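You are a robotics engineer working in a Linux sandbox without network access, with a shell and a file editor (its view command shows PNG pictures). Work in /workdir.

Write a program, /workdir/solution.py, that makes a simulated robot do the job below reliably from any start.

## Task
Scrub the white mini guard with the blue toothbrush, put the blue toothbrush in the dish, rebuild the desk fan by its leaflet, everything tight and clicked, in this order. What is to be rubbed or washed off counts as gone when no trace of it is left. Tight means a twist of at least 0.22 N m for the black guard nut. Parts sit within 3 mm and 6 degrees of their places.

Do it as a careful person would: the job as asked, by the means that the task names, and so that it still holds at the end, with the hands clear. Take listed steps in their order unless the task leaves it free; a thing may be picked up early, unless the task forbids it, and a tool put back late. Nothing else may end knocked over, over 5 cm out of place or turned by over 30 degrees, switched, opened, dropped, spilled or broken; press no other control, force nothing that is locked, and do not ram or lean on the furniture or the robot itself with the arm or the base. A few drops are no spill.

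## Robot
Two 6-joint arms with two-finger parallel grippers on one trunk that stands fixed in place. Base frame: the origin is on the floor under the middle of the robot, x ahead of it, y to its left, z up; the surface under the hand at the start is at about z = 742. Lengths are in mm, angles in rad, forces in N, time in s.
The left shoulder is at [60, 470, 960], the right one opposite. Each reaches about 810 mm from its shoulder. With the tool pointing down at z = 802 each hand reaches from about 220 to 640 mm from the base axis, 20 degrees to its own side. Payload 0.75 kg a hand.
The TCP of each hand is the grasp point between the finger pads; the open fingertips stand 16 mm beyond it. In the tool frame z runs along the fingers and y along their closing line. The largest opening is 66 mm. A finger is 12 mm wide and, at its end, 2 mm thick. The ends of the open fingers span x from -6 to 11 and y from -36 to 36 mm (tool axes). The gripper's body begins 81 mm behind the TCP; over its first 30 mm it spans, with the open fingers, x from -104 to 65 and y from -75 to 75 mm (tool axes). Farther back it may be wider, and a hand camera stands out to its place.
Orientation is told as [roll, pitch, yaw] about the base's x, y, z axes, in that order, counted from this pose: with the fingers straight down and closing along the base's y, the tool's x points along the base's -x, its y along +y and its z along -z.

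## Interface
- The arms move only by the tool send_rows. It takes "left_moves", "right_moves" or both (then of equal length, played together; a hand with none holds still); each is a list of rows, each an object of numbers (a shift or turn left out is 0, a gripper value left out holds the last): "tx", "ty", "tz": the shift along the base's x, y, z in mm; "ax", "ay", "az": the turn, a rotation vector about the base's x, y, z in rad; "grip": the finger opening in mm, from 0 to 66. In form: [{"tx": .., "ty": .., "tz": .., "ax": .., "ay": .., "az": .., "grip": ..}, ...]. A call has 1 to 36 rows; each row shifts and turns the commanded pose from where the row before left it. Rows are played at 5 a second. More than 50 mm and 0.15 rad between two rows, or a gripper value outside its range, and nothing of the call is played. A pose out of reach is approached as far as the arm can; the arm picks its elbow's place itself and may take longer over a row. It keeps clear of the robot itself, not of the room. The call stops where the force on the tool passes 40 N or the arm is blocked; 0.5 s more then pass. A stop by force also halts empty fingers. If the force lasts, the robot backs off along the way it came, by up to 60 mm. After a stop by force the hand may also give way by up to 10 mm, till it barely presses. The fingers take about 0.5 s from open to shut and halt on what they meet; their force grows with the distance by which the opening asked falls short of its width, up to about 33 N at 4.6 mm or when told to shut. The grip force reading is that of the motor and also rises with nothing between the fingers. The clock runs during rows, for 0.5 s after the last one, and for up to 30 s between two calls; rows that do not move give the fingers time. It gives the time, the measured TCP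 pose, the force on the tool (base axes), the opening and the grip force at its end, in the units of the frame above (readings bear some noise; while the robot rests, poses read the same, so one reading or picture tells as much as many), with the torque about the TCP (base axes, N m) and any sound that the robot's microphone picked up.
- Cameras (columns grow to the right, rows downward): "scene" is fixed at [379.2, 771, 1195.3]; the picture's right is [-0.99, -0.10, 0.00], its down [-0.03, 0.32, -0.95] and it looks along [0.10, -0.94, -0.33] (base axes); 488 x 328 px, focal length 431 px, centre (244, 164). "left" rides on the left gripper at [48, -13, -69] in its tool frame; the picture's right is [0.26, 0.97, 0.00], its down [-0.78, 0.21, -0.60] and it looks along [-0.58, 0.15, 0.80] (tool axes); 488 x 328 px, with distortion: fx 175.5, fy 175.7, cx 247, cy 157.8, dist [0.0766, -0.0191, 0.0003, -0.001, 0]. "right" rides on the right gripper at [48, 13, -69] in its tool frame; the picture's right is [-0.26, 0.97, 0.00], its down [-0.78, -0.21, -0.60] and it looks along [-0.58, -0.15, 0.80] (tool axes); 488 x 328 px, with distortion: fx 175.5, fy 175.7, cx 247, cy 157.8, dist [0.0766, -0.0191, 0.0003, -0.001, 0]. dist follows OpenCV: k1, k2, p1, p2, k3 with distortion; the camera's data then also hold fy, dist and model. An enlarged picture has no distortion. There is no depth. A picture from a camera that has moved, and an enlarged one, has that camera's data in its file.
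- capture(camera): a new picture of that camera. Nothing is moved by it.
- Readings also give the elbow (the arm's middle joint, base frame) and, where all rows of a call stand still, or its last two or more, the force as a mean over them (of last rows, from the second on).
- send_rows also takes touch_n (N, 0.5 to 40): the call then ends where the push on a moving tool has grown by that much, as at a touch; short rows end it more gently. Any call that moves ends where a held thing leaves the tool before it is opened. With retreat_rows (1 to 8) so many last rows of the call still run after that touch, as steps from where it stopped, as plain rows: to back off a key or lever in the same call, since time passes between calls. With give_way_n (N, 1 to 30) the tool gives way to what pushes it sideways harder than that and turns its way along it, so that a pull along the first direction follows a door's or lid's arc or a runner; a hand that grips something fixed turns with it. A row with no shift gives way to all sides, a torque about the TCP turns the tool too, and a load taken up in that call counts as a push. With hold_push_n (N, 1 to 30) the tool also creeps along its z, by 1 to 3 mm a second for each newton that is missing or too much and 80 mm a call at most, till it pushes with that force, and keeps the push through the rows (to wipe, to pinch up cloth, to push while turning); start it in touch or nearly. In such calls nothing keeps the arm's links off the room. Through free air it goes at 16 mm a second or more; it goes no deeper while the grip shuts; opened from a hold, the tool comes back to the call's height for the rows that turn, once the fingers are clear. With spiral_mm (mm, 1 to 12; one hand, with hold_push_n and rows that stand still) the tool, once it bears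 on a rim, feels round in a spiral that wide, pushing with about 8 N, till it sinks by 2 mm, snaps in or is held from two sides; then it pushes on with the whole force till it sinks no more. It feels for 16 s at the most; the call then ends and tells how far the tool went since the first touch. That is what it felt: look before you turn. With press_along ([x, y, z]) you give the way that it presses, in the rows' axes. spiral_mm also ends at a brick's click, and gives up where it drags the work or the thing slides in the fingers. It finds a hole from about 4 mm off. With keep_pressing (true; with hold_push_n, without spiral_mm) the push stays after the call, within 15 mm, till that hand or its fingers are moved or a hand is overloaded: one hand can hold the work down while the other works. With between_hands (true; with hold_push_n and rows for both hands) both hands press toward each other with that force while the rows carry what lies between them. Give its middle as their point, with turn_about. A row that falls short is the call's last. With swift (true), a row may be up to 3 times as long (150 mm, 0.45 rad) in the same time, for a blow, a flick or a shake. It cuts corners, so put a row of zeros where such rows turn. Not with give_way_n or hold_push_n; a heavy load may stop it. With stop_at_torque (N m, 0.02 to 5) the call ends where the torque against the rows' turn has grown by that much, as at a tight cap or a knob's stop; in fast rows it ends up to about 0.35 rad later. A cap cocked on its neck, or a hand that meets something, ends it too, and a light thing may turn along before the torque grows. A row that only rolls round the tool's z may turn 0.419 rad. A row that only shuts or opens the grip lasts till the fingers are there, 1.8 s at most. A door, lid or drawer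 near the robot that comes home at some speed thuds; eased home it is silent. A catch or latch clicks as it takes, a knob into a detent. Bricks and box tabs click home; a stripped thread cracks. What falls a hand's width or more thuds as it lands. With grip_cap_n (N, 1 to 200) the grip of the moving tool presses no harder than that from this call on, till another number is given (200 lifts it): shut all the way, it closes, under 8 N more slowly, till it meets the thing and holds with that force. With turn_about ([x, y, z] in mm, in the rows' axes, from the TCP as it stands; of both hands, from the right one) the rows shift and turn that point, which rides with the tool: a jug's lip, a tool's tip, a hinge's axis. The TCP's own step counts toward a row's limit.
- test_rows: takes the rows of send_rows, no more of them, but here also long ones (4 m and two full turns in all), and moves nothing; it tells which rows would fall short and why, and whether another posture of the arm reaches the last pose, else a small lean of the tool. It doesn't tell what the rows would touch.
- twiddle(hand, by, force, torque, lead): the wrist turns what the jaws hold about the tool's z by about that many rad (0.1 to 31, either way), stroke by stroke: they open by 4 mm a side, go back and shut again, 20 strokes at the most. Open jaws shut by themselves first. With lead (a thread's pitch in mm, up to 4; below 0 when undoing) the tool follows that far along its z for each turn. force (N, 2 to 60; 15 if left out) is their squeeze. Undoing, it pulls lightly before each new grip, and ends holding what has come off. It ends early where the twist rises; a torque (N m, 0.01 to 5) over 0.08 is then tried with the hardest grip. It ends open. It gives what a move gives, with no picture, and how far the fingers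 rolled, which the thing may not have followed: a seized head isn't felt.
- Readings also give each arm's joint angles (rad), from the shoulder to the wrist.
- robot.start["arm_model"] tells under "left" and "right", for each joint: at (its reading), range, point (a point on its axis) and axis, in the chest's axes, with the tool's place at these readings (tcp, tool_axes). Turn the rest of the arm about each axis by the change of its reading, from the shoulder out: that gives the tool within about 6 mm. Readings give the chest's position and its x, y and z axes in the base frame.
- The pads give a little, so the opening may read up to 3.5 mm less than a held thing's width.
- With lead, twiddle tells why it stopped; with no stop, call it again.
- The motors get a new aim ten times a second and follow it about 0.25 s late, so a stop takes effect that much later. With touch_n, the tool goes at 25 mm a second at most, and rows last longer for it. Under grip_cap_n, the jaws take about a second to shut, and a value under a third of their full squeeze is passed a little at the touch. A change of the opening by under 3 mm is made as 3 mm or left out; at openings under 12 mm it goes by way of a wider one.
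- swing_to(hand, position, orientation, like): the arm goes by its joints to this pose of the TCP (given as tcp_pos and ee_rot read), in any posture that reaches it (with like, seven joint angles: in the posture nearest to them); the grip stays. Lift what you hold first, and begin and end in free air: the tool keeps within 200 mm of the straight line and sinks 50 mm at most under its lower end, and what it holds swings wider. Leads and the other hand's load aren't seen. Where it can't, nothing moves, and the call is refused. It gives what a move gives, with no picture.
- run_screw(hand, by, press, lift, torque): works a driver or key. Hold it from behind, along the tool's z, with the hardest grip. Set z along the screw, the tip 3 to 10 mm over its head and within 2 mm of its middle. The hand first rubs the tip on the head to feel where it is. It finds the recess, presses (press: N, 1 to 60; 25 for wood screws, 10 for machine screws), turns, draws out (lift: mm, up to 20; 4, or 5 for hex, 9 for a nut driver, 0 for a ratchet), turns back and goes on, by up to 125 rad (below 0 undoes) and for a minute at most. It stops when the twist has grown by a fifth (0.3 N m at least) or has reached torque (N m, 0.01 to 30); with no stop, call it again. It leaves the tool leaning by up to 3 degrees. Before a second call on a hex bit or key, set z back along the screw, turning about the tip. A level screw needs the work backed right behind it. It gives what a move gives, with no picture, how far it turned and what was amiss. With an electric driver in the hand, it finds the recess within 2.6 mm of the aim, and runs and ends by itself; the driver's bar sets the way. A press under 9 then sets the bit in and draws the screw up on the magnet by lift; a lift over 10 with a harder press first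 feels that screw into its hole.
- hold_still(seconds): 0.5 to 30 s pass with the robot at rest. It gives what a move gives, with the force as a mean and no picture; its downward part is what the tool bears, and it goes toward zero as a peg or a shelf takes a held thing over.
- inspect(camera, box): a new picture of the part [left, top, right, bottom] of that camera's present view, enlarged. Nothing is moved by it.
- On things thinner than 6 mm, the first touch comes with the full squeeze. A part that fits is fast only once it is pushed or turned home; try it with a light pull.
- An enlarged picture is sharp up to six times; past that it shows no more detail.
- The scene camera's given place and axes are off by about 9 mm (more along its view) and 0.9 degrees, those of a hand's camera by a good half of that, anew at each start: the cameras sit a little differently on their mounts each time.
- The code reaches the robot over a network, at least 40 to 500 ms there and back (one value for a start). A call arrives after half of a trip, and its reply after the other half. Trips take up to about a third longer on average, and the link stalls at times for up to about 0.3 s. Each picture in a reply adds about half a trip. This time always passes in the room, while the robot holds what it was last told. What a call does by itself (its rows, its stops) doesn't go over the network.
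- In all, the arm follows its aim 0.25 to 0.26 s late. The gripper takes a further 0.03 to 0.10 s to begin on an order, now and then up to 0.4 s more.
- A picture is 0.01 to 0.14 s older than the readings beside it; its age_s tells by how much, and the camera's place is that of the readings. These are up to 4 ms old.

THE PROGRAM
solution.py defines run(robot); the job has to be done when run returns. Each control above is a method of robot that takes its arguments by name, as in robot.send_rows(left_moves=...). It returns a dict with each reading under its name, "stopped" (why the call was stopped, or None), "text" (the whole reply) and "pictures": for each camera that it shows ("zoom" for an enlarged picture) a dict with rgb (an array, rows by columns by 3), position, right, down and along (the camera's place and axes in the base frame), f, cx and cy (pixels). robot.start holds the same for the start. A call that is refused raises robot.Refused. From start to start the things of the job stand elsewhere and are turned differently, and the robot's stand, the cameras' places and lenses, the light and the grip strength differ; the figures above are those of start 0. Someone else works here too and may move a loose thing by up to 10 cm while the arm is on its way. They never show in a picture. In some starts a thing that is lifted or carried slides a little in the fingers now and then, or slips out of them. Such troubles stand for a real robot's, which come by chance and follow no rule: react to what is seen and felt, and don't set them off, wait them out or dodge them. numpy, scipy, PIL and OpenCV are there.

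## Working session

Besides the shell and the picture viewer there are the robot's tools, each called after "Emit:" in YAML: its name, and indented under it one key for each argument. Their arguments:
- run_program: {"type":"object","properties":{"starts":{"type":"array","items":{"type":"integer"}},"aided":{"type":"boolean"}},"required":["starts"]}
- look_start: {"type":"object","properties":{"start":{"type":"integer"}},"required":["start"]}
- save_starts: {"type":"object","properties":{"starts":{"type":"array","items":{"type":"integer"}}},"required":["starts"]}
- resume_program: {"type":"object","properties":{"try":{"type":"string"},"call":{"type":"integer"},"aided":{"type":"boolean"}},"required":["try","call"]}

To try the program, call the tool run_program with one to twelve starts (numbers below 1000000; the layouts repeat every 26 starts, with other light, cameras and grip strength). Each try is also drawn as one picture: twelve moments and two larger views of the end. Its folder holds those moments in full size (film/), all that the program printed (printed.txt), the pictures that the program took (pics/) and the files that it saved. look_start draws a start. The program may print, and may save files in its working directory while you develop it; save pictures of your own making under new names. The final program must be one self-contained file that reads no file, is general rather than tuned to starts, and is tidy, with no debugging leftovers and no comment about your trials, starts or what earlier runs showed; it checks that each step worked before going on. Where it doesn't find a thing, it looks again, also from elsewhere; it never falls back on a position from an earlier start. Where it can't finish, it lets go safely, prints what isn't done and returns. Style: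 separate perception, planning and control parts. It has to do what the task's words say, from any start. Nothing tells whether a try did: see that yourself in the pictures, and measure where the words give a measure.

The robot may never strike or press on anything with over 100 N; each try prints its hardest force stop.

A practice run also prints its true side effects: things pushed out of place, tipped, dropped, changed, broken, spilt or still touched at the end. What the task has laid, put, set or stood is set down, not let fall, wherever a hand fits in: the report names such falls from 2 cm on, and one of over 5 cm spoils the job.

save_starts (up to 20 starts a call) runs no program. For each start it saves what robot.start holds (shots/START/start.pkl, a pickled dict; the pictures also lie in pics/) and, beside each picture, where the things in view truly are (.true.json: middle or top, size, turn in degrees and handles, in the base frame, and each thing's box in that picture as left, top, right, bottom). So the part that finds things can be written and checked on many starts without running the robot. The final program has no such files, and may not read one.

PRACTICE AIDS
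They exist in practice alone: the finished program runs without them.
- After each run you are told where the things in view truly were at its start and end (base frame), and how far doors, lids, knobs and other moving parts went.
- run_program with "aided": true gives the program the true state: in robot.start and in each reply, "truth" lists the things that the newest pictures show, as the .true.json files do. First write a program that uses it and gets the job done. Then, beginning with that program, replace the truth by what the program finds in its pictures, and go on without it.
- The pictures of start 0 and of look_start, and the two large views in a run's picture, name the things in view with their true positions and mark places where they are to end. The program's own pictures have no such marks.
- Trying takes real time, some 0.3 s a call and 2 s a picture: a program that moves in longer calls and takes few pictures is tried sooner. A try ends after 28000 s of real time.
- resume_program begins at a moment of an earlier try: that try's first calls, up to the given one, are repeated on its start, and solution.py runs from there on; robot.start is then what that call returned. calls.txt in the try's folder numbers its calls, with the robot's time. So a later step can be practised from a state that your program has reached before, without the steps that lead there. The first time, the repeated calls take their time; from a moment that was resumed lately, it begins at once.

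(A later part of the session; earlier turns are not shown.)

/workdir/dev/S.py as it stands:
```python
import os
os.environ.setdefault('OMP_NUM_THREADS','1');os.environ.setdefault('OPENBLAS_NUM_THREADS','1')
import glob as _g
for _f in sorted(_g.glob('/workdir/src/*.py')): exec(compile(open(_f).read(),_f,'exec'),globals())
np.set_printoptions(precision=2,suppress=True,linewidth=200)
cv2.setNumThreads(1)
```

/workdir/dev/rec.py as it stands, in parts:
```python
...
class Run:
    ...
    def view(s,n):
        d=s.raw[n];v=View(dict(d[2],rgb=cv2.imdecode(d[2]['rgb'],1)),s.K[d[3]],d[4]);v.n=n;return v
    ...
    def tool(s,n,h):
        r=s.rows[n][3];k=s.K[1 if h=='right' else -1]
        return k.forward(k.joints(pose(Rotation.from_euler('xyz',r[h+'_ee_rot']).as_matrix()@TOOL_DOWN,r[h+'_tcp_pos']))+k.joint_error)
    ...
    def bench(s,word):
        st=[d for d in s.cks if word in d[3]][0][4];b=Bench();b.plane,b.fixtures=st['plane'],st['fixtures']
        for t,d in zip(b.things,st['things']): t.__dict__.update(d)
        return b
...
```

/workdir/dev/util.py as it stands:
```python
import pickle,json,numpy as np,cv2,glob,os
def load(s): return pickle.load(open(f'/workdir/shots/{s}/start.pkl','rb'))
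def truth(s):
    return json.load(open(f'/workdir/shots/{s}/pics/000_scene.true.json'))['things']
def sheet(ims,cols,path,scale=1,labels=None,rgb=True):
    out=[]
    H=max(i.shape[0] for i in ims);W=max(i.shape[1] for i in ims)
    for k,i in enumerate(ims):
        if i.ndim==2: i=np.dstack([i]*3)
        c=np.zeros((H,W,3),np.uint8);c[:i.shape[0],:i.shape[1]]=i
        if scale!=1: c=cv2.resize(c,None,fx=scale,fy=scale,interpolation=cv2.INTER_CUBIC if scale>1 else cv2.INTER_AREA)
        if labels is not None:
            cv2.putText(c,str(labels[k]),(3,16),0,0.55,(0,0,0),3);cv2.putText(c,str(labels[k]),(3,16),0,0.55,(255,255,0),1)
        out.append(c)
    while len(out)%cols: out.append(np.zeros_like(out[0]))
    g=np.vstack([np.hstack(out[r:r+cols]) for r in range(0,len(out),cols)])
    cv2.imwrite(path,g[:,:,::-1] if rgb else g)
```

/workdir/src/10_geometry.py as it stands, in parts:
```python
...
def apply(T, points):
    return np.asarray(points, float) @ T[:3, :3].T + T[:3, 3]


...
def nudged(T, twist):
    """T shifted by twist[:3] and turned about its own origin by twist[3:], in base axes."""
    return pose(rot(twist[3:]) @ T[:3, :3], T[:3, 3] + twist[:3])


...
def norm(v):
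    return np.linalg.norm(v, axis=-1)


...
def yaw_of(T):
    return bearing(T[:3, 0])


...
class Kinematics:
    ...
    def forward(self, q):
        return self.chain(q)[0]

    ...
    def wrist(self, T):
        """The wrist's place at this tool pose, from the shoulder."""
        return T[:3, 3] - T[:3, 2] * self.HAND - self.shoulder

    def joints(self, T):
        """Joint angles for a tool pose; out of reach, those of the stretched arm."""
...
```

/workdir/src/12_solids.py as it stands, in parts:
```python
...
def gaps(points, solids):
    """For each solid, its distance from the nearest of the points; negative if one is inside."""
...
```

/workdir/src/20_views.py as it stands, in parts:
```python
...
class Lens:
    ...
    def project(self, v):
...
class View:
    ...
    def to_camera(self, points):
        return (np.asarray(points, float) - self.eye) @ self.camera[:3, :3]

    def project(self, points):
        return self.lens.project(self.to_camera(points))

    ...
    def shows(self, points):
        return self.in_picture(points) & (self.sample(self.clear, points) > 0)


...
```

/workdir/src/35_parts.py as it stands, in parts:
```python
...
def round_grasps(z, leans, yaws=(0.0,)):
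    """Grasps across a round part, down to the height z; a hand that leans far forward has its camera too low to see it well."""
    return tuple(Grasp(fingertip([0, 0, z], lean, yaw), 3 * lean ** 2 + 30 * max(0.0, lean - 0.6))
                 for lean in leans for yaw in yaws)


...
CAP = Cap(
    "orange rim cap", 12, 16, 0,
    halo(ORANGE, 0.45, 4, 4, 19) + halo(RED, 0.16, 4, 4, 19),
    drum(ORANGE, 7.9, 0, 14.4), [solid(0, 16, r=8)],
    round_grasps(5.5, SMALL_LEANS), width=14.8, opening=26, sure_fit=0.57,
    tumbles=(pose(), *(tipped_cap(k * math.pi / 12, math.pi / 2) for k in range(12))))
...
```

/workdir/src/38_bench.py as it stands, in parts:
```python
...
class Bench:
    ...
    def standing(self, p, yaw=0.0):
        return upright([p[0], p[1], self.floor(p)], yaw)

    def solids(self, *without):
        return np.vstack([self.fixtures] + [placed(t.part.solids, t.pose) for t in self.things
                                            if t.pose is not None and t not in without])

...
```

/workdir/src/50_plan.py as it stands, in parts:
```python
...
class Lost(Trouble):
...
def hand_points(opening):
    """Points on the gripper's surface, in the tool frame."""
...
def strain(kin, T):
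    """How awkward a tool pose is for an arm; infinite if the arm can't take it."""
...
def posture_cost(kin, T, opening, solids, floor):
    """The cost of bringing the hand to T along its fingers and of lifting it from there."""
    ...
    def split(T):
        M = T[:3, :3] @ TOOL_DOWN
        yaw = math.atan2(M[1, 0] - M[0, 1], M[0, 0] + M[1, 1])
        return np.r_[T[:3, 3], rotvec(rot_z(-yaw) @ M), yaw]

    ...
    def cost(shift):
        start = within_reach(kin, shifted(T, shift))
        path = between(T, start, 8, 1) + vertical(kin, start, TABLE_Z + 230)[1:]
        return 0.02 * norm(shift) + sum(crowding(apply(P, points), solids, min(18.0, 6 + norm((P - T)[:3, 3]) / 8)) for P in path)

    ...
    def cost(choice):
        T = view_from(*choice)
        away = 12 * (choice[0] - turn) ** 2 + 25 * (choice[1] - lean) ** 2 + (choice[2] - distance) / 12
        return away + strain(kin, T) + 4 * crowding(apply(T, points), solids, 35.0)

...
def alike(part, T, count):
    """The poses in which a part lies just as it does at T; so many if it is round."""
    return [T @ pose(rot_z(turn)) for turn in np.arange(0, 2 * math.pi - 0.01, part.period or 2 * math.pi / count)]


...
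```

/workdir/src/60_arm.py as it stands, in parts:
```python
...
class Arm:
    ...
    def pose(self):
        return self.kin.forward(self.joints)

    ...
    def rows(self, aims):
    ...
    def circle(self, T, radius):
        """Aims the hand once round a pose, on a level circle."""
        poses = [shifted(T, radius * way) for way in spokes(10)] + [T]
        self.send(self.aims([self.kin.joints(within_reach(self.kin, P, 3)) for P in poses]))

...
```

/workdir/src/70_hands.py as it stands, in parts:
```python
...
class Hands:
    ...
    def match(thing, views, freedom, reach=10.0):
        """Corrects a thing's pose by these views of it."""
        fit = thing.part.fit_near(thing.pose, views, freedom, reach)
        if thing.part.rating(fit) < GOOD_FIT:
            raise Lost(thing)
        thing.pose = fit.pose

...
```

View /workdir/v/a.png

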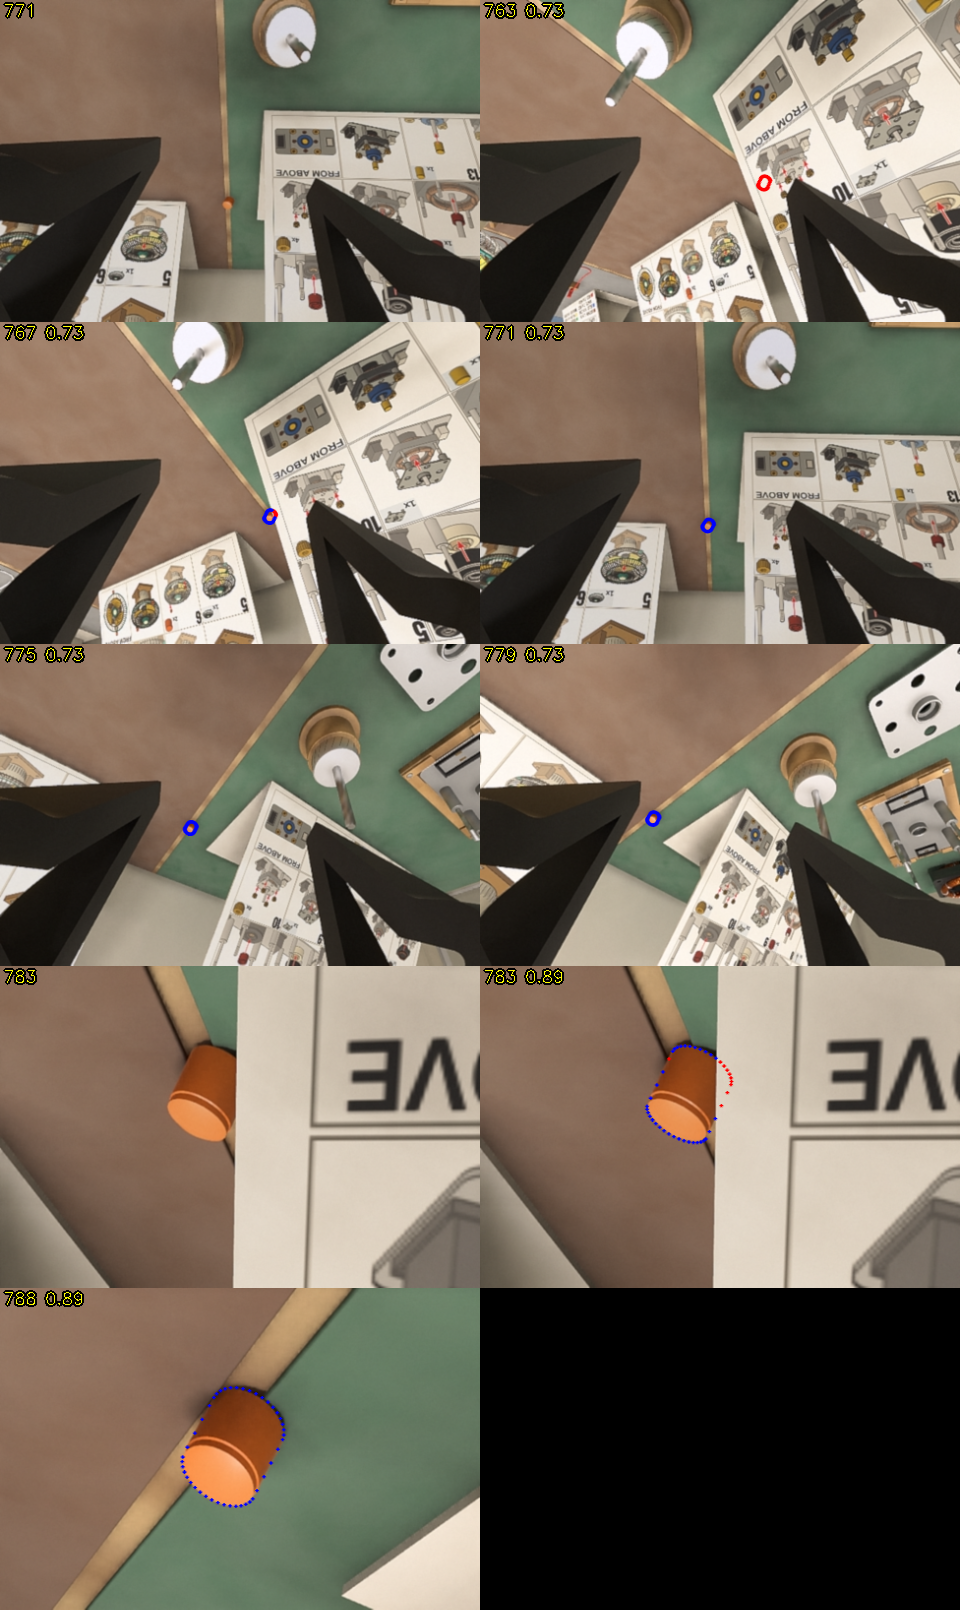

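```bash
cd /workdir/dev; grep "orange" ../runs/074_start47/trace.txt | cut -c1-130 | awk '$1<760' | grep -v " 0\.[0-4][0-9]/" | head; cat > an97.py <<'E'
from rec import *
R=Run('074_start47');B=R.bench('far rim');K={'right':R.K[1],'left':R.K[-1]}
c=max(B.caps,key=lambda c:c.pose[0,3]);print([x.pose[:3,3] for x in B.caps],B.motor.pose[:3,3]);c.pose=B.standing([797.4,311])
kin=K['left'];so=B.solids(c)
for lean in (.3,.45,.6,.75,.9,1.05,1.2):
    g=round_grasps(5.5,[lean])[0];o=[]
    for P in alike(CAP,c.pose,120):
        T=P@g.tool;pts=apply(T,hand_points(26))
        if strain(kin,T)<1e9: o.append((round(gaps(pts,so).min(),1),round(strain(kin,T),1),round(posture_cost(kin,T,26,so,741),1),round(yaw_of(P),2)))
    print(lean,min(norm(kin.wrist(P@g.tool)) for P in alike(CAP,c.pose,120)).round(),len(o),[tuple(map(float,x)) for x in sorted(o)[-2:]])
E
python3 an97.py; grep -n "def fingertip" -A8 ../src/*.py; grep -n "def pinch" -A6 ../src/*.py; cat /tmp/o96a /tmp/o96b
```

```text
76 72   fit orange best_match 0.94/0.4 at [679.6 317.5 743.4] d 7.1 -0.0 1.4 /-1 0 -0
76 72   fit orange best_match 0.94/0.4 at [679.6 317.5 743.4] d 7.1 -0.0 1.4 /-1 0 -0
76 72   fit orange best_match 0.82/0.4 at [539.9 -58.  743.7] d 4.9 -8.0 1.7 /0 0 -0
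408 720 pick orange rim cap left cost 36 lean 0.75 [539.9 -58.  741.3] -> [536.5  45.7 741.7]
414 734   fit orange pick 1.00/0.4 at [539.8 -58.4 741.1] d -0.1 -0.4 -0.2 /0 -0 0
417 737   fit orange take 1.00/0.4 at [539.5 -58.3 741. ] d -0.2 0.1 -0.1 /-0 -0 0
428 750   held orange 1.00 at [536.5  47.4 767. ] d -0.4 0.4 0.6 /-32 2 1
747 1230 pick orange rim cap left cost 15 lean 0.45 [679.6 317.5 743. ] -> [344.4  93.1 741.8]
754 1245 !! Trying to click the far rim cap on: the orange rim cap is not where it was.
[array([679.6, 317.5, 743. ]), array([536.5,  45.7, 741.7])] [447.4 -93.9 741. ]
0.3 697.0 0 []
0.45 667.0 0 []
0.6 639.0 0 []
0.75 614.0 0 []
0.9 594.0 0 []
1.05 579.0 0 []
1.2 570.0 0 []
../src/10_geometry.py:116:def fingertip(point, lean, yaw=0.0):
../src/10_geometry.py-117-    """The tool pose that has the lowest part of its fingertips at the point."""
../src/10_geometry.py-118-    return pinch(point, lean, yaw) @ pose(p=[-np.clip(15 * lean, -4.5, 4.5), 0, 0])
../src/10_geometry.py-119-
../src/10_geometry.py-120-
../src/10_geometry.py-121-PAD = pose(p=[2.5, 0, 10])
../src/10_geometry.py-122-
../src/10_geometry.py-123-
../src/10_geometry.py-124-def backed(T, distance):
../src/10_geometry.py:111:def pinch(point, lean, yaw=0.0, depth=0.0):
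../src/10_geometry.py-112-    """The tool pose whose fingertips reach `depth` beyond the point."""
../src/10_geometry.py-113-    return pose(tool_rotation(yaw, lean), point) @ pose(p=[-2.5, 0, depth - 16])
../src/10_geometry.py-114-
../src/10_geometry.py-115-
../src/10_geometry.py-116-def fingertip(point, lean, yaw=0.0):
../src/10_geometry.py-117-    """The tool pose that has the lowest part of its fingertips at the point."""
060_start130 120 oran 1.00 [344. -64. 743.] 0.00 -> (array([ 0., -0.,  3.]), '0.99', array([0., 0., 0.])) 15s
060_start130 155 oran 1.00 [465. -93. 745.] 0.00 -> (array([-121.,   30.,    0.]), '0.00', array([-121.,   30.,    0.])) 16s
060_start131 122 oran 1.00 [334.  41. 740.] 0.00 -> (array([1., 0., 4.]), '1.00', array([-0.,  0.,  0.])) 15s
060_start131 172 oran 1.00 [ 638. -260.  740.] 0.03 -> (array([-0.,  0.,  2.]), '1.00', array([-0., -0.,  1.])) 14s
060_start132 118 oran 1.00 [ 507. -188.  740.] 0.00 -> (array([-0., -0.,  3.]), '1.00', array([ 0., -0.,  0.])) 13s
069_start199 848 oran 1.00 [313. 154. 741.] 0.00 -> (array([-0.,  7., 10.]), '1.00', array([ 0., -0.,  0.])) 15s
069_start199 936 oran 1.00 [378. 127. 741.] 0.00 -> (array([-0., -0.,  3.]), '1.00', array([-0., -0., -0.])) 15s
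069_start201 820 oran 0.64 [398. -34. 894.] 1.57 -> False 29s
070_start201 887 oran 1.00 [513. 248. 740.] 0.00 -> (array([1., 1., 2.]), '1.00', array([0., 0., 0.])) 19s
```

```bash
cd /workdir/dev; sed -n 135,197p ../src/10_geometry.py; cat >> an97.py <<'E'
for lean in (.75,.82,.9,1.0):
    g=round_grasps(5.5,[lean])[0];P=min(alike(CAP,c.pose,120),key=lambda P:norm(kin.wrist(P@g.tool)));T=P@g.tool
    print(lean,norm(kin.wrist(T)),kin.joints(T)*100,gaps(apply(T,hand_points(26)),so).min())
E
python3 an97.py | tail -4; cat /tmp/o96a /tmp/o96b | tail -n +6
```

```text
    d = difference(B, A)
    n = max(1, math.ceil(norm(d[:3]) / step), math.ceil(norm(d[3:]) / turn_step))
    return [nudged(A, d * (i + 1) / n) for i in range(n)]


class Kinematics:
    """One arm: its nominal chain, and the joint and camera errors that calibration finds."""

    UPPER_ARM, ELBOW_SET, FOREARM, HAND = 305.85, 0.19595, 300.0, 199.8
    LOW = np.array([-3.0, -1.76, 0.1, -2.9, 0.2, -3.03])
    HIGH = np.array([3.0, 1.22, 3.0, 2.9, 2.1, 3.03])
    CAMERA_MOUNT = {"left": ([-0.5437, -0.4182, 1.2640], [47.7, -12.7, -68.7]),
                    "right": ([-0.4483, -0.5823, 1.7591], [47.7, 12.7, -68.7])}

    def __init__(self, side):
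        self.sign = 1 if side == "right" else -1
        self.shoulder = np.array([60.0, -470.0 * self.sign, 960.0])
        turn, place = self.CAMERA_MOUNT[side]
        self.nominal_mount = pose(rot(turn), place)
        self.joint_error = np.zeros(6)
        self.mount_error = np.zeros(6)

    @property
    def mount(self):
        return nudged(self.nominal_mount, self.mount_error)

    def chain(self, q):
        """The tool pose, and a point on and the direction of each joint axis."""
        s = self.sign
        waist = rot_z(s * q[0])
        elbow = self.shoulder + waist @ rot_y(q[1] + self.ELBOW_SET)[:, 2] * self.UPPER_ARM
        forearm = waist @ rot_y(q[1] + q[2])
        wrist = elbow + forearm[:, 2] * self.FOREARM
        rolled = forearm @ rot_z(s * q[3])
        tool = rolled @ rot_y(q[4]) @ rot_z(s * q[5])
        points = np.array([self.shoulder, self.shoulder, elbow, wrist, wrist, wrist])
        axes = np.array([s * UP, waist[:, 1], waist[:, 1], s * forearm[:, 2], rolled[:, 1], s * tool[:, 2]])
        return pose(tool, wrist + tool[:, 2] * self.HAND), points, axes

    def forward(self, q):
        return self.chain(q)[0]

    def jacobian(self, q, point=None):
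        tool, points, axes = self.chain(q)
        point = tool[:3, 3] if point is None else point
        return np.vstack([np.cross(axes, point - points).T, axes.T])

    def wrist(self, T):
        """The wrist's place at this tool pose, from the shoulder."""
        return T[:3, 3] - T[:3, 2] * self.HAND - self.shoulder

    def joints(self, T):
        """Joint angles for a tool pose; out of reach, those of the stretched arm."""
        s, a, b = self.sign, self.UPPER_ARM, self.FOREARM
        w = self.wrist(T)
        bend = math.acos(max(-1.0, min(1.0, (w @ w - a * a - b * b) / (2 * a * b))))
        lift = math.atan2(math.hypot(w[0], w[1]), w[2]) - math.atan2(b * math.sin(bend), a + b * math.cos(bend))
        M = (rot_z(bearing(w)) @ rot_y(lift + bend)).T @ T[:3, :3]
        return np.array([s * bearing(w), lift - self.ELBOW_SET, bend + self.ELBOW_SET,
                         s * math.atan2(M[1, 2], M[0, 2]), math.acos(max(-1.0, min(1.0, M[2, 2]))),
                         s * math.atan2(M[2, 1], -M[2, 0])])


0.75 614.3133689230925 [ 21.3 145.4  19.6  -0.4  74.1   0.5] -42.53662160033326
0.82 604.2421377761075 [ 21.3 140.1  34.2  -0.5  57.9   0.7] -43.76125235574307
0.9 594.0177469822438 [ 21.3 130.   59.2  -0.9  35.    1. ] -46.94708418029933
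1.0 583.3668941024436 [ 21.3 125.7  74.3  -2.3  14.2   2.5] -47.861215032410655
060_start132 186 oran 0.66 [ 509. -136.  740.] 0.31 -> (array([-2., -9., 13.]), '0.83', array([-2., -9.,  8.])) 14s
060_start132 878 oran 0.74 [ 592. -281.  740.] 0.35 -> (array([-6.,  8.,  8.]), '0.97', array([-6.,  7.,  7.])) 14s
060_start133 119 oran 1.00 [ 440. -129.  742.] 0.02 -> (array([-0.,  0.,  3.]), '1.00', array([-0., -0.,  0.])) 14s
060_start133 188 oran 1.00 [587. 198. 742.] 0.00 -> (array([ 0., -0.,  3.]), '1.00', array([-0., -0.,  1.])) 20s
069_start199 848 oran 1.00 [313. 154. 741.] 0.00 -> (array([-0.,  7., 10.]), '1.00', array([ 0., -0.,  0.])) 15s
069_start199 936 oran 1.00 [378. 127. 741.] 0.00 -> (array([-0., -0.,  3.]), '1.00', array([-0., -0., -0.])) 15s
069_start201 820 oran 0.64 [398. -34. 894.] 1.57 -> False 29s
070_start201 887 oran 1.00 [513. 248. 740.] 0.00 -> (array([1., 1., 2.]), '1.00', array([0., 0., 0.])) 19s
074_start251 1050 oran 1.00 [342. 138. 741.] 0.00 -> (array([-0.,  0.,  3.]), '1.00', array([-0.,  0., -0.])) 14s
074_start263 381 oran 1.00 [ 517. -146.  742.] 0.00 -> (array([ 1., -0.,  3.]), '1.00', array([ 0., -0.,  0.])) 14s
074_start47 788 oran 0.89 [797. 311. 741.] 0.00 -> (array([-4.,  1.,  3.]), '0.89', array([-0., -0.,  0.])) 19s
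074_start47 820 oran 0.92 [797. 311. 741.] 0.00 -> (array([-0., -0.,  2.]), '0.91', array([-0., -0.,  0.])) 22s
```

```bash
cd /workdir; cat /tmp/o96a /tmp/o96b | tail -n +10 | grep -v "start199\|start47\|start201\|start251\|start263" | sed 's/array//g' | cut -c1-120; awk '$1>=640 && $1<=760' runs/074_start47/trace.txt | grep "pick \|===\|!!\|\*\*" | cut -c1-140; grep "pick .* cost" runs/074_start47/trace.txt | cut -c1-120 | head -14; cd dev; python3 - <<'E'
from rec import *
R=Run('074_start47');ims=[];L=[]
P=np.array([679.6,317.5,750]);Q=np.array([797.4,311,750])
ns=[n for n in R.raw if 77<n<766 and R.view(n).shows(P[None,None]).all()]
print(ns)
for n in ns[-8:]:
    v=R.view(n);im=v.rgb.copy()
    for p in (P,Q): cv2.circle(im,tuple(int(x) for x in v.lens.project(v.to_camera(p))),18,(0,255,0),2)
    ims.append(cv2.resize(im,(300,220)));L.append(str(n))
sheet(ims,4,'/workdir/v/a.png',labels=L)
E
```

```text
060_start138 119 oran 0.92 [ 456. -254.  740.] 0.00 -> (([30., 70.,  4.]), '0.00', ([30., 70.,  4.])) 21s
060_start138 172 oran 1.00 [ 455. -257.  740.] 0.00 -> (([30., 73.,  4.]), '0.00', ([30., 73.,  4.])) 21s
060_start138 249 oran 1.00 [ 486. -184.  740.] 0.00 -> (([-7.,  2., 10.]), '1.00', ([-0., -0.,  0.])) 14s
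060_start141 165 oran 0.99 [419. -55. 744.] 0.00 -> (([0., 1., 2.]), '0.99', ([ 0., -0.,  0.])) 15s
060_start141 648 oran 0.99 [515.  34. 744.] 0.00 -> (([0., 1., 3.]), '1.00', ([-0.,  0.,  0.])) 19s
062_start159 461 oran 1.00 [ 401. -207.  742.] 0.00 -> (([-0., -0.,  4.]), '1.00', ([0., 0., 0.])) 14s
062_start173 1192 oran 1.00 [311. 148. 741.] 0.00 -> (([-5.,  5., 10.]), '1.00', ([-0.,  0.,  0.])) 14s
062_start173 1243 oran 1.00 [279.  74. 742.] 0.00 -> (([-0., -0.,  2.]), '1.00', ([-0.,  0.,  0.])) 14s
065_start156 124 oran 1.00 [555. -74. 746.] 0.00 -> (([1., 0., 2.]), '1.00', ([ 0., -0.,  0.])) 13s
065_start156 175 oran 0.99 [532. 166. 754.] 1.57 -> (([ 0., -0.,  2.]), '0.95', ([ 0.,  0., -0.])) 14s
065_start156 231 oran 0.91 [474. -85. 753.] 1.57 -> (([-1.,  1.,  5.]), '0.90', ([-0., -0.,  0.])) 15s
065_start156 291 oran 1.00 [425. -75. 746.] 0.00 -> (([1., 0., 2.]), '1.00', ([ 0.,  0., -0.])) 14s
065_start157 124 oran 1.00 [559.  44. 741.] 0.00 -> (([-0.,  0.,  2.]), '1.00', ([-0., -0., -0.])) 14s
065_start161 126 oran 1.00 [586. -58. 742.] 0.00 -> (([ 0., -0.,  2.]), '1.00', ([ 0., -0.,  0.])) 24s
065_start161 170 oran 1.00 [311. -40. 750.] 1.57 -> (([ -5., -13.,   1.]), '1.00', ([ -5., -13.,   0.])) 14s
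065_start161 225 oran 0.98 [368. -61. 750.] 1.57 -> (([-13.,   5.,   2.]), '0.98', ([-14.,   4.,   0.])) 13s
065_start161 281 oran 1.00 [314. -40. 758.] 3.14 -> (([0., 0., 2.]), '1.00', ([-0.,  0., -0.])) 14s
074_start69 1016 oran 0.91 [429.  85. 741.] 0.00 -> (([-0.,  0.,  2.]), '0.91', ([0., 0., 0.])) 15s
074_start69 1455 oran 0.92 [588. 251. 748.] 1.57 -> (([ 1., -1.,  1.]), '0.93', ([-0., -0.,  0.])) 14s
074_start69 1509 oran 0.97 [377. 214. 748.] 1.57 -> (([ 5., -9.,  1.]), '1.00', ([ 1., -0., -0.])) 19s
[616.8 156.4 745.5] [617.6 155.4 741.2] 0.93 [0.36, 0.34, 0.31, 0.29] [0.18, 0.18, 0.17, 0.17]
[616.4 156.4 745.8] [617.6 155.4 741.2] 0.93 [0.36, 0.34, 0.31, 0.29] [0.18, 0.18, 0.17, 0.17]
[617.  156.5 745.1] [617.6 155.4 741.2] 0.93 [0.36, 0.34, 0.31, 0.29] [0.18, 0.18, 0.17, 0.17]
[[ -1.   -0.2   0.  617.6]
 [  0.2  -1.   -0.  155.4]
 [  0.    0.    1.  741.2]
 [  0.    0.    0.    1. ]]
640 1085   fit yellow pick 0.99/0.4 at [664.9 122.3 741.2] d -0.2 -0.4 -0.2 /0 0 -0
670 1118 ** send_rows None snap
674 1123 ===== mount the teal guard cpu 79
674 1123 pick teal front guard right cost 12 lean 0.70 [ 677.7 -106.8  741.1] -> [448.6 -94.5 875.2]
681 1144   fit teal pick 0.74/0.5 at [ 677.  -107.2  741.2] d -0.7 -0.4 0.1 /-2 -1 -9
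713 1189 !! Trying to mount the teal guard: the teal front guard does not sit in its place.
715 1193 pick teal front guard right cost 0 lean 0.30 [447.4 -93.9 874.7] -> [448.6 -94.5 875.2]
719 1198   fit teal pick 0.90/0.8 at [447.1 -94.3 875.3] d -0.4 -0.3 0.7 /-1 1 -0
747 1230 ===== click the far rim cap on cpu 97
747 1230 pick orange rim cap left cost 15 lean 0.45 [679.6 317.5 743. ] -> [344.4  93.1 741.8]
754 1245   fit orange pick 0.20/0.4 at [686.1 304.1 743.1] d 6.5 -13.4 0.1 /0 0 -0
754 1245 !! Trying to click the far rim cap on: the orange rim cap is not where it was.
76 72 pick white mini guard left cost 0 lean 0.43 [409.8 178.8 741.8] -> [360.  140.  742.1]
108 137 pick blue toothbrush right cost 4 lean 0.02 [ 473.4 -197.5  743.5] -> [ 327.2 -120.   736. ]
131 175 pick white mini guard left cost -66 lean 0.65 [360.8 140.  741.6] -> [360.8 140.  741.6]
211 359 pick white mini guard left cost -17 lean 0.49 [364.9 137.4 741.3] -> [364.9 137.4 741.3]
249 431 pick white mini guard left cost -31 lean 0.49 [370.1 135.8 741.3] -> [370.1 135.8 741.3]
314 558 pick blue toothbrush right cost 2 lean 0.08 [ 552.5 -258.3  731.4] -> [ 327.2 -120.   736. ]
335 582 pick white mini guard left cost -37 lean 0.49 [371.3 132.8 741.5] -> [371.3 132.8 741.5]
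408 720 pick orange rim cap left cost 36 lean 0.75 [539.9 -58.  741.3] -> [536.5  45.7 741.7]
451 781 pick white mini guard left cost 0 lean 0.43 [374.4 131.5 741.5] -> [447.4 -94.  835.5]
492 838 pick black guard nut left cost 5 lean 0.60 [604.5 266.3 742.7] -> [447.4 -94.  845.5]
634 1073 pick yellow impeller left cost 5 lean 0.70 [665.1 122.7 741.4] -> [447.4 -94.  856.5]
674 1123 pick teal front guard right cost 12 lean 0.70 [ 677.7 -106.8  741.1] -> [448.6 -94.5 875.2]
715 1193 pick teal front guard right cost 0 lean 0.30 [447.4 -93.9 874.7] -> [448.6 -94.5 875.2]
747 1230 pick orange rim cap left cost 15 lean 0.45 [679.6 317.5 743. ] -> [344.4  93.1 741.8]
[500, 713, 747, 754, 762, 763]
```

View /workdir/v/a.png

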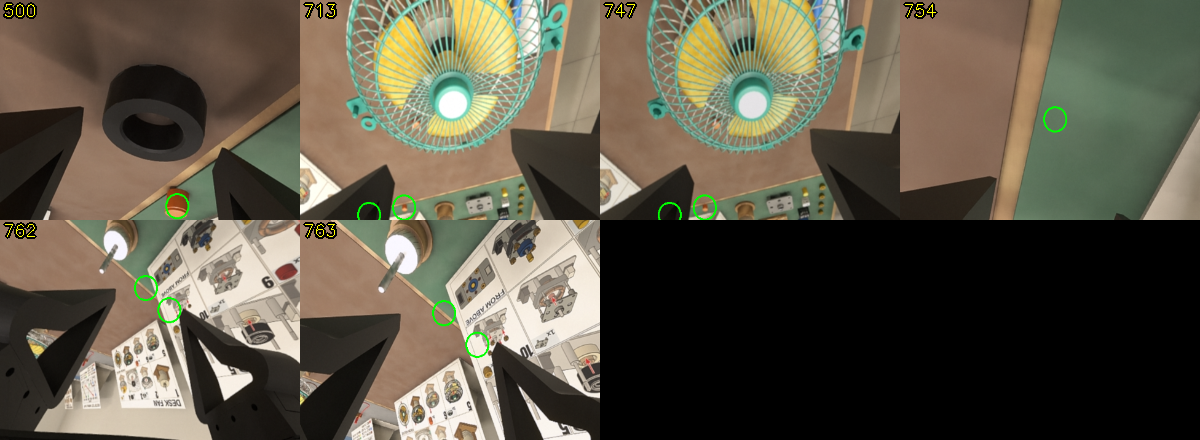

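View /workdir/runs/074_start47/film.png

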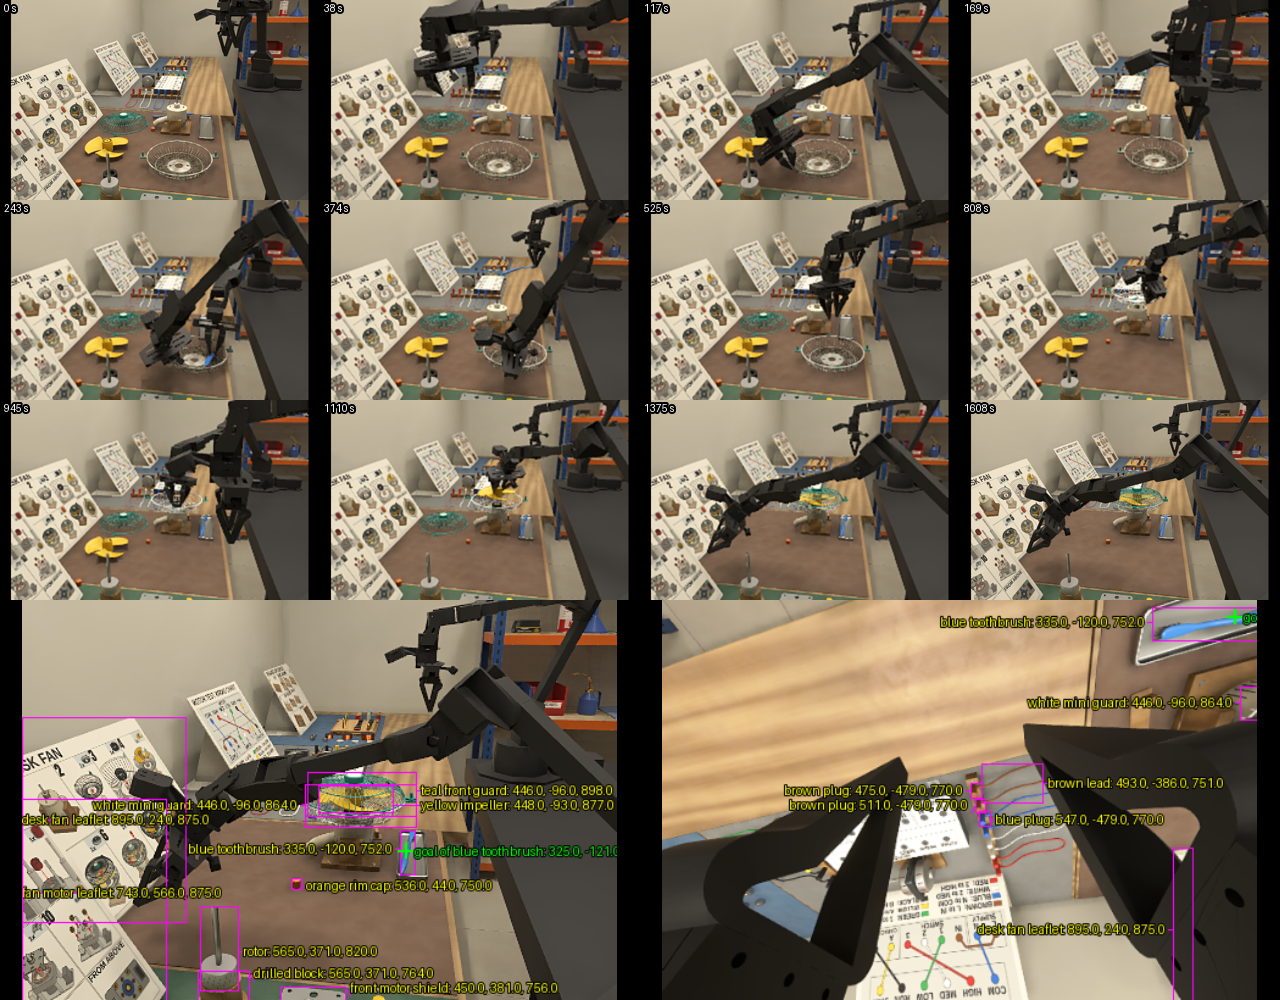

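```bash
cd /workdir/dev; python3 - <<'E'
from rec import *
R=Run('074_start47');P=np.array([679.6,317.5,750])
for n in range(747,762):
    if n in R.rows and 'left_moves' in R.rows[n][2]:
        k=R.K[-1];T=R.rows[n][4]['left'];ds=[]
        for r in R.rows[n][2]['left_moves']:
            T=nudged(T,np.array([r.get(x,0) for x in('tx','ty','tz','ax','ay','az')],float))
            ds.append(norm(apply(k.forward(k.joints(T)+k.joint_error),hand_points(26))-P).min())
        print(n,len(ds),'cmd min %.0f'%min(ds),'end %.0f'%norm(apply(R.tool(n,'left'),hand_points(26))-P).min(),R.rows[n][3]['left_ft_force'],R.rows[n][3].get('stopped'))
E
cd ..; python3 - <<'E'
import glob,re,numpy as np
# how far things were found from where a pick missed them
for f in sorted(glob.glob('runs/0[4-7]*/trace.txt')):
    p=None;lost=False
    for l in open(f):
        m=re.match(r'\d+ \d+ pick (.*) (left|right) cost.*?\[(.*?)\]',l)
        if m: p=np.array(m[3].split(),float);lost=False
        if 'is not where it was' in l: lost=True
        m=re.match(r'(\d+) \d+ +examined (.*) ([\d.]+) \[(.*)\]',l)
        if m and lost and p is not None: q=np.array(m[4].split(),float);print(f[5:-10],m[2][:4],'%.0f'%np.linalg.norm(q-p),end=' | ');lost=False
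E
cat dev/dryall.sh; (bash dev/dryall.sh > /tmp/dry.txt 2>&1 &)
```

```text
750 2 cmd min 463 end 459 [-0.1, 0.3, 0.2] None
751 13 cmd min 166 end 156 [-4.9, 1.9, -0.2] None
752 5 cmd min 61 end 59 [0.6, 0.1, 1.2] None
756 6 cmd min 83 end 97 [5.3, -1.1, -1.2] None
758 2 cmd min 117 end 97 [3.5, -1.5, -0.9] None
759 2 cmd min 126 end 109 [1.2, -1.1, -0.6] None
760 12 cmd min 133 end 249 [-4.9, -0.7, -0.8] None
055_start79 blue 18 | 056_start106 oran 188 | 056_start107 whit 60 | 056_start109 blac 44 | 056_start109 oran 41 | 056_start111 blue 313 | 056_start121 oran 171 | 057_start110 whit 64 | 057_start116 whit 56 | 057_start117 whit 65 | 057_start118 whit 68 | 057_start137 whit 49 | 058_start120 whit 69 | 058_start123 whit 86 | 058_start136 whit 96 | 060_start130 oran 72 | 060_start132 blac 2 | 060_start132 oran 41 | 060_start133 whit 52 | 060_start138 oran 3 | 060_start141 oran 52 | 062_start156 teal 30 | 062_start159 blue 223 | 062_start159 oran 87 | 062_start160 whit 50 | 062_start164 whit 97 | 062_start173 blue 250 | 062_start176 whit 99 | 062_start177 whit 70 | 069_start193 whit 97 | 069_start193 blue 228 | 069_start194 blue 256 | 069_start194 whit 59 | 069_start195 teal 57 | 069_start197 whit 84 | 069_start200 yell 66 | 069_start202 blue 297 | 069_start203 blue 260 | 070_start201 oran 204 | 071_start204 whit 76 | 071_start212 whit 59 | 071_start213 teal 83 | 071_start216 teal 71 | 071_start217 whit 78 | 074_start231 whit 63 | 074_start235 whit 96 | 074_start263 oran 81 | 074_start47 oran 118 | 074_start69 oran 53 | cd /workdir/dev; python3 dry.py $1 $(seq 0 12) > /tmp/a 2>&1 & python3 dry.py $1 $(seq 13 25) >/tmp/b 2>&1; wait; cat /tmp/a /tmp/b
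```

```bash
cd /workdir; awk '$1>=535 && $1<=600' runs/074_start238/trace.txt | cut -c1-170 | head -40; echo; awk '$1>=690 && $1<=745' runs/074_start238/trace.txt | cut -c1-170 | head -30; sed -n 140,224p src/80_job.py; sed -n 251,348p src/80_job.py
```

```text
537 952   settle 9 0.6 -0.3 3.2 /-1 -2 -1
545 967   settle 3 0.2 -0.5 -0.3 /1 -0 -2
549 971   settle 3 0.5 -0.1 -1.4 /5 -2 -3
552 977 ** send_rows stopped in row 7 (right hand): the torque grew by the amount asked; the commanded pose is now the measured one None
552 977   relax run_nut_down [442.8 -50.4 860.7] [1.4, 1.1, 0.4] -0.19
555 980 ** send_rows stopped in row 4 (right hand): the force on the tool passed its limit at 47 N (the readings are from after the stop); the commanded pose is now the m
555 980 !! Trying to tighten the guard nut: the right hand was stopped: stopped in row 4 (right hand): the force on the tool passed its limit at 47 N (the readings are fr
555 980 recover
565 994   fit black measure 0.93/0.4 at [443.4 -49.6 841.9] d -0.1 -0.1 0.7 /-7 -3 0
575 1010   settle 3 0.3 -0.6 1.0 /0 -5 -2
583 1024   settle 3 0.1 -0.1 -0.1 /1 -1 0
586 1030 ** send_rows stopped in row 7 (right hand): the torque grew by the amount asked; the commanded pose is now the measured one None
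586 1030   relax run_nut_down [443.  -49.4 861.3] [3.7, 2.8, 2.2] -0.16
589 1038 ** send_rows stopped in row 4 (right hand): the force on the tool passed its limit at 44 N (the readings are from after the stop); the commanded pose is now the 
589 1038 !! Trying to tighten the guard nut: the right hand was stopped: stopped in row 4 (right hand): the force on the tool passed its limit at 44 N (the readings are f
589 1038 recover
599 1053   fit black measure 0.93/0.4 at [443.5 -49.6 840.5] d 0.1 0.0 -0.0 /-7 8 -0

696 1214   fit teal pick 0.92/0.9 at [661.3 -61.9 745.1] d -0.1 2.2 0.8 /3 -5 4
699 1218   fit teal take 0.90/0.8 at [661.1 -62.  744.8] d -0.2 -0.0 -0.3 /-1 -0 0
701 1221   settle 1 -0.2 0.2 -0.3 /1 2 1
702 1223   took 36.5
703 1224 set_down
704 1228 ** send_rows stopped in row 3 (right hand): the held thing left the tool; the commanded pose is now the measured one None
704 1228 !! Trying to mount the teal guard: the right hand was stopped: stopped in row 3 (right hand): the held thing left the tool; the commanded pose is now the measure
704 1228 recover
707 1232 search
735 1295    examined teal front guard 0.84 [668.  -71.1 744.6] yaw -1.60 roll 0.00 tilt 0.00
735 1295 pick teal front guard right cost 30 lean 0.70 [668.  -71.1 744.6] -> [444.4 -50.1 876.7]
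740 1315   fit teal pick 0.78/0.7 at [668.  -71.2 744.4] d 0.0 -0.2 -0.3 /-0 -6 -8
741 1317 ** send_rows stopped in row 4 (right hand): the force on the tool passed its limit at 64 N (the readings are from after the stop); the commanded pose is now the 
741 1317 !! Trying to mount the teal guard: the right hand was stopped: stopped in row 4 (right hand): the force on the tool passed its limit at 64 N (the readings are fr
741 1317 recover
744 1321 pick teal front guard right cost 37 lean 0.71 [668.  -71.2 744.4] -> [325.4 185.2 743.8]
        """Sees to it that the right hand holds the brush well by its head; returns the hold and the strokes to make.

        Rubbing shifts the brush in the fingers. Once that hinders the strokes, it is set down and taken anew.
        """
        brush, arm = self.bench.brush, self.right
        fresh = min(BRUSH.grasps, key=lambda grasp: grasp.cost).tool
        for _ in range(4):
            if just_taken := arm.load is not brush:
                self.fetch_brush()
            self.hands.check_grasp(arm)
            slid = apply(arm.grasp, [2.5, 0, 16]) - BRUSH_HEAD
            say('   grasp',slid,'%.2f'%math.asin(-arm.grasp[0,2]),'spots',np.degrees(spots).round()) #DEV
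            if abs(slid[0]) < 7 and -6.5 < slid[2] < 5 and abs(arm.grasp[0, 2]) < 0.28:
                leg, strokes = self.planner.scrubbing_hold(arm.grasp, spots)
                if strokes or just_taken or not self.planner.scrubbing_hold(fresh, spots)[1]:
                    return leg, strokes
            self.hands.put_back(brush)
        raise Trouble("the toothbrush keeps sliding in the fingers")

    def rub(self, ends, force, count=14):
        """Brushes to and fro between two poses of the brush."""
        arm = self.right
        near, far = (T @ arm.grasp for T in ends)
        self.hands.travel(arm, raised(near, 25))
        arm.reach(raised(near, 8), 8, 2)
        arm.line(near, 4)
        joints = [arm.kin.joints(T) for T in between(near, far, 9, 1) + between(far, near, 9, 1)]
        arm.send(arm.aims(np.tile(joints, (count, 1)) + force * arm.yielding()))
        say('   rub',difference(arm.pose,near)[:3],arm.reading('ft_force'),'tilt %.2f'%tilt_of(ends[0]),difference(self.left.pose,self.bench.white.pose@self.left.grasp)[:3]) #DEV
        arm.line(raised(near, 25), 8)

    def stow_brush(self):
        brush, dish, arm = self.bench.brush, self.bench.dish, self.hands.use("right")
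        if arm.load is not brush:
            self.locate(brush)
            if self.brush_in_dish():
                return
            self.fetch_brush()
        self.locate(dish)
        self.hands.face(arm, dish.middle, 260)
        self.hands.match(dish, [self.hands.glance(arm, dish)], leeway(4, 0.5, 0.003, 0.03))
        self.hands.set_down(arm, min(alike(DISH, dish.pose, 2), key=lambda T: strain(arm.kin, T @ IN_DISH @ arm.grasp)) @ IN_DISH)
        self.hands.measure(arm, brush, leeway(4, 3, 0.05, 0.04))
        if not self.brush_in_dish():
            raise Trouble("the toothbrush does not lie in the dish")

    def brush_in_dish(self):
        ends = apply(inverse(self.bench.dish.pose) @ self.bench.brush.pose, [(-93, 0, 23), (93, 0, 14)])
        return (np.abs(ends) < [110, 24, 22]).all()

    # ---- the fan

    def gauge(self, base):
        """Has each hand measure a part that others are to be mounted on."""
        for side in SIDES:
            self.hands.measure(self.hands.use(side), base, leeway(3, 2, 0.005, 0.03))
            self.gauged[side, base] = base.pose

    def seat(self, base, height, along=0.0):
        """The pose on the motor's top, or on the white guard, that is so high and so far toward the motor's neck."""
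        way = math.copysign(1, base.pose[:3, 0] @ self.bench.motor.pose[:3, 0])
        return base.pose @ pose(p=[way * along, 0, height + (MOTOR_TOP if base.part is MOTOR else 0)])

    def mount(self, thing, base, seat, gates):
        """Fetches a part and lowers it onto its seat; returns the arm, which still holds it."""
        arm, end = self.fetch(thing, seat)
        self.hands.fit_on(arm, self.gauged[arm.side, base] @ inverse(base.pose) @ end, gates)
        thing.mounted = True
        return arm

    def confirm(self, arm, thing, seat, height=2.5):
        """Checks that a part sits on its seat, as an arm sees them."""
        thing.mounted = False
        self.hands.measure(arm, thing, leeway(3, 3, 0.03, 0.03))
        off = inverse(seat) @ thing.pose
        turn = abs(wrap(yaw_of(off), thing.part.period)) if thing.part.period else 0
        if norm(off[:2, 3]) > 3 or abs(off[2, 3]) > height or max(tilt_of(off), turn) > 0.09:
            raise Trouble(f"the {thing.part.name} does not sit in its place")
        thing.mounted = True

    def clear_motor(self):
        bench = self.bench
        cover = np.vstack([placed(WHITE_GUARD.solids, self.seat(bench.motor, 0)),
                           placed(TEAL_GUARD.solids, self.seat(bench.motor, TAB_TOP))])
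        seats = [self.seat(bench.motor, NUT_LOOSE)] + [self.seat(bench.motor, CAP_LOOSE, s * PIN_REACH) for s in BOTH]

    def over_nut(self, arm, roll):
        """The upright tool pose that grips the nut's top, above the studs, at this roll of the wrist."""
        tips = self.seat(self.bench.motor, STUD_TOP + 3)[:3, 3]
        tips[2] = max(tips[2], self.bench.nut.pose[2, 3] + 6)
        return pose(tool_rotation(bearing(tips - arm.kin.shoulder) - roll), tips + 16 * UP)

    def approach_nut(self, arm, roll):
        arm.set_fingers(66)
        self.hands.travel(arm, raised(self.over_nut(arm, roll), 45))
        arm.reach(raised(self.over_nut(arm, roll), 16), 10, 1.5)
        arm.line(self.over_nut(arm, roll), 6)

    def grip_nut(self, arm, roll, force):
        goal = self.over_nut(arm, roll)
        for _ in range(3):
            arm.settle(goal, 0.8)
            arm.come_to_rest()
            if norm(difference(arm.pose, goal)[:3]) < 2.5:
                break
        arm.set_fingers(0, force)
        if abs(arm.opening - NUT.width) > 3:
            arm.set_fingers(66)
            raise Trouble("the fingers have missed the nut")

    def run_nut_down(self, arm):
        """Spins the nut in a light grip until it bears; the open fingers go back outside the studs."""
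        nut = self.bench.nut
        self.approach_nut(arm, -NUT_STROKE / 2)
        for _ in range(12):
            self.grip_nut(arm, -NUT_STROKE / 2, 12)
            stopped = arm.roll(NUT_STROKE, 0.41, stop_at_torque=0.15)
            if stopped:
                arm.relax()
            arm.set_fingers(66)
            if stopped or arm.roll(-NUT_STROKE, 0.41):
                arm.line(raised(arm.pose, 30))
                return
            nut.pose = raised(nut.pose, -NUT_PITCH * NUT_STROKE / (2 * math.pi))
        raise Trouble("the nut turns without getting tight")

    def tighten_nut(self, arm):
        self.approach_nut(arm, -1.0)
        self.grip_nut(arm, -1.0, 200)
        twist = 0.0
        for count in range(45):
            stopped = arm.roll(0.025 if count < 3 or twist > 0.12 else 0.07, 0.04)
            twist = arm.reading("moment")[2]
            if stopped or twist > FINAL_TWIST:
                break
        above_studs = arm.pose[2, 3] - 16 > self.seat(self.bench.motor, STUD_TOP - 1)[2, 3]
        arm.relax()
        arm.set_fingers(66)
        arm.line(raised(arm.pose, 45))
        if twist < 0.8 * FINAL_TWIST or not above_studs:
            raise Trouble("the nut is not tight yet")

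    def click_home(self, thing):
        """Presses a mounted part down until it snaps: in the grip first, then with the fingertips, and harder the next time."""
        def snapped():
            return "snap" in "".join(self.link.sounds).rpartition("pop")[2]

        if holder := self.hands.holder(thing):
            holder.press(snapped, 19)
            self.hands.release(holder)
        else:
            self.hands.measure(self.hands.watcher(thing.middle), thing, leeway(2, 1, 0.005, 0.001))
        if not snapped() and (touch := self.planner.pressing_touch(thing)):
            arm = self.hands.touch(*touch)
            arm.press(snapped, *(FIRM_PRESS if holder else HARD_PRESS))
            arm.line(raised(arm.pose, 25))
        if not snapped():
            raise Trouble(f"the {thing.part.name} has not clicked")

    def mount_impeller(self):
        impeller, motor = self.bench.impeller, self.bench.motor
        if not impeller.mounted:
            self.link.sounds.clear()
            self.mount(impeller, motor, self.seat(motor, IMPELLER_LOOSE), [SHAFT_TIP - IMPELLER_LOOSE])
        self.click_home(impeller)

    def mount_teal_guard(self):
        guard, white = self.bench.teal, self.bench.white
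        seat = self.seat(white, TAB_TOP)
        if not guard.mounted:
            self.hands.release(self.mount(guard, white, seat, [16]))
        self.confirm(self.hands.use("right"), guard, seat)

    def mount_cap(self, end):
        cap, white = self.bench.caps[end < 0], self.bench.white
        if not cap.mounted:
            self.link.sounds.clear()
            self.mount(cap, white, self.seat(white, CAP_LOOSE, end * PIN_REACH), [11.5])
        self.click_home(cap)


def run(robot):
    Job(robot).run()
```

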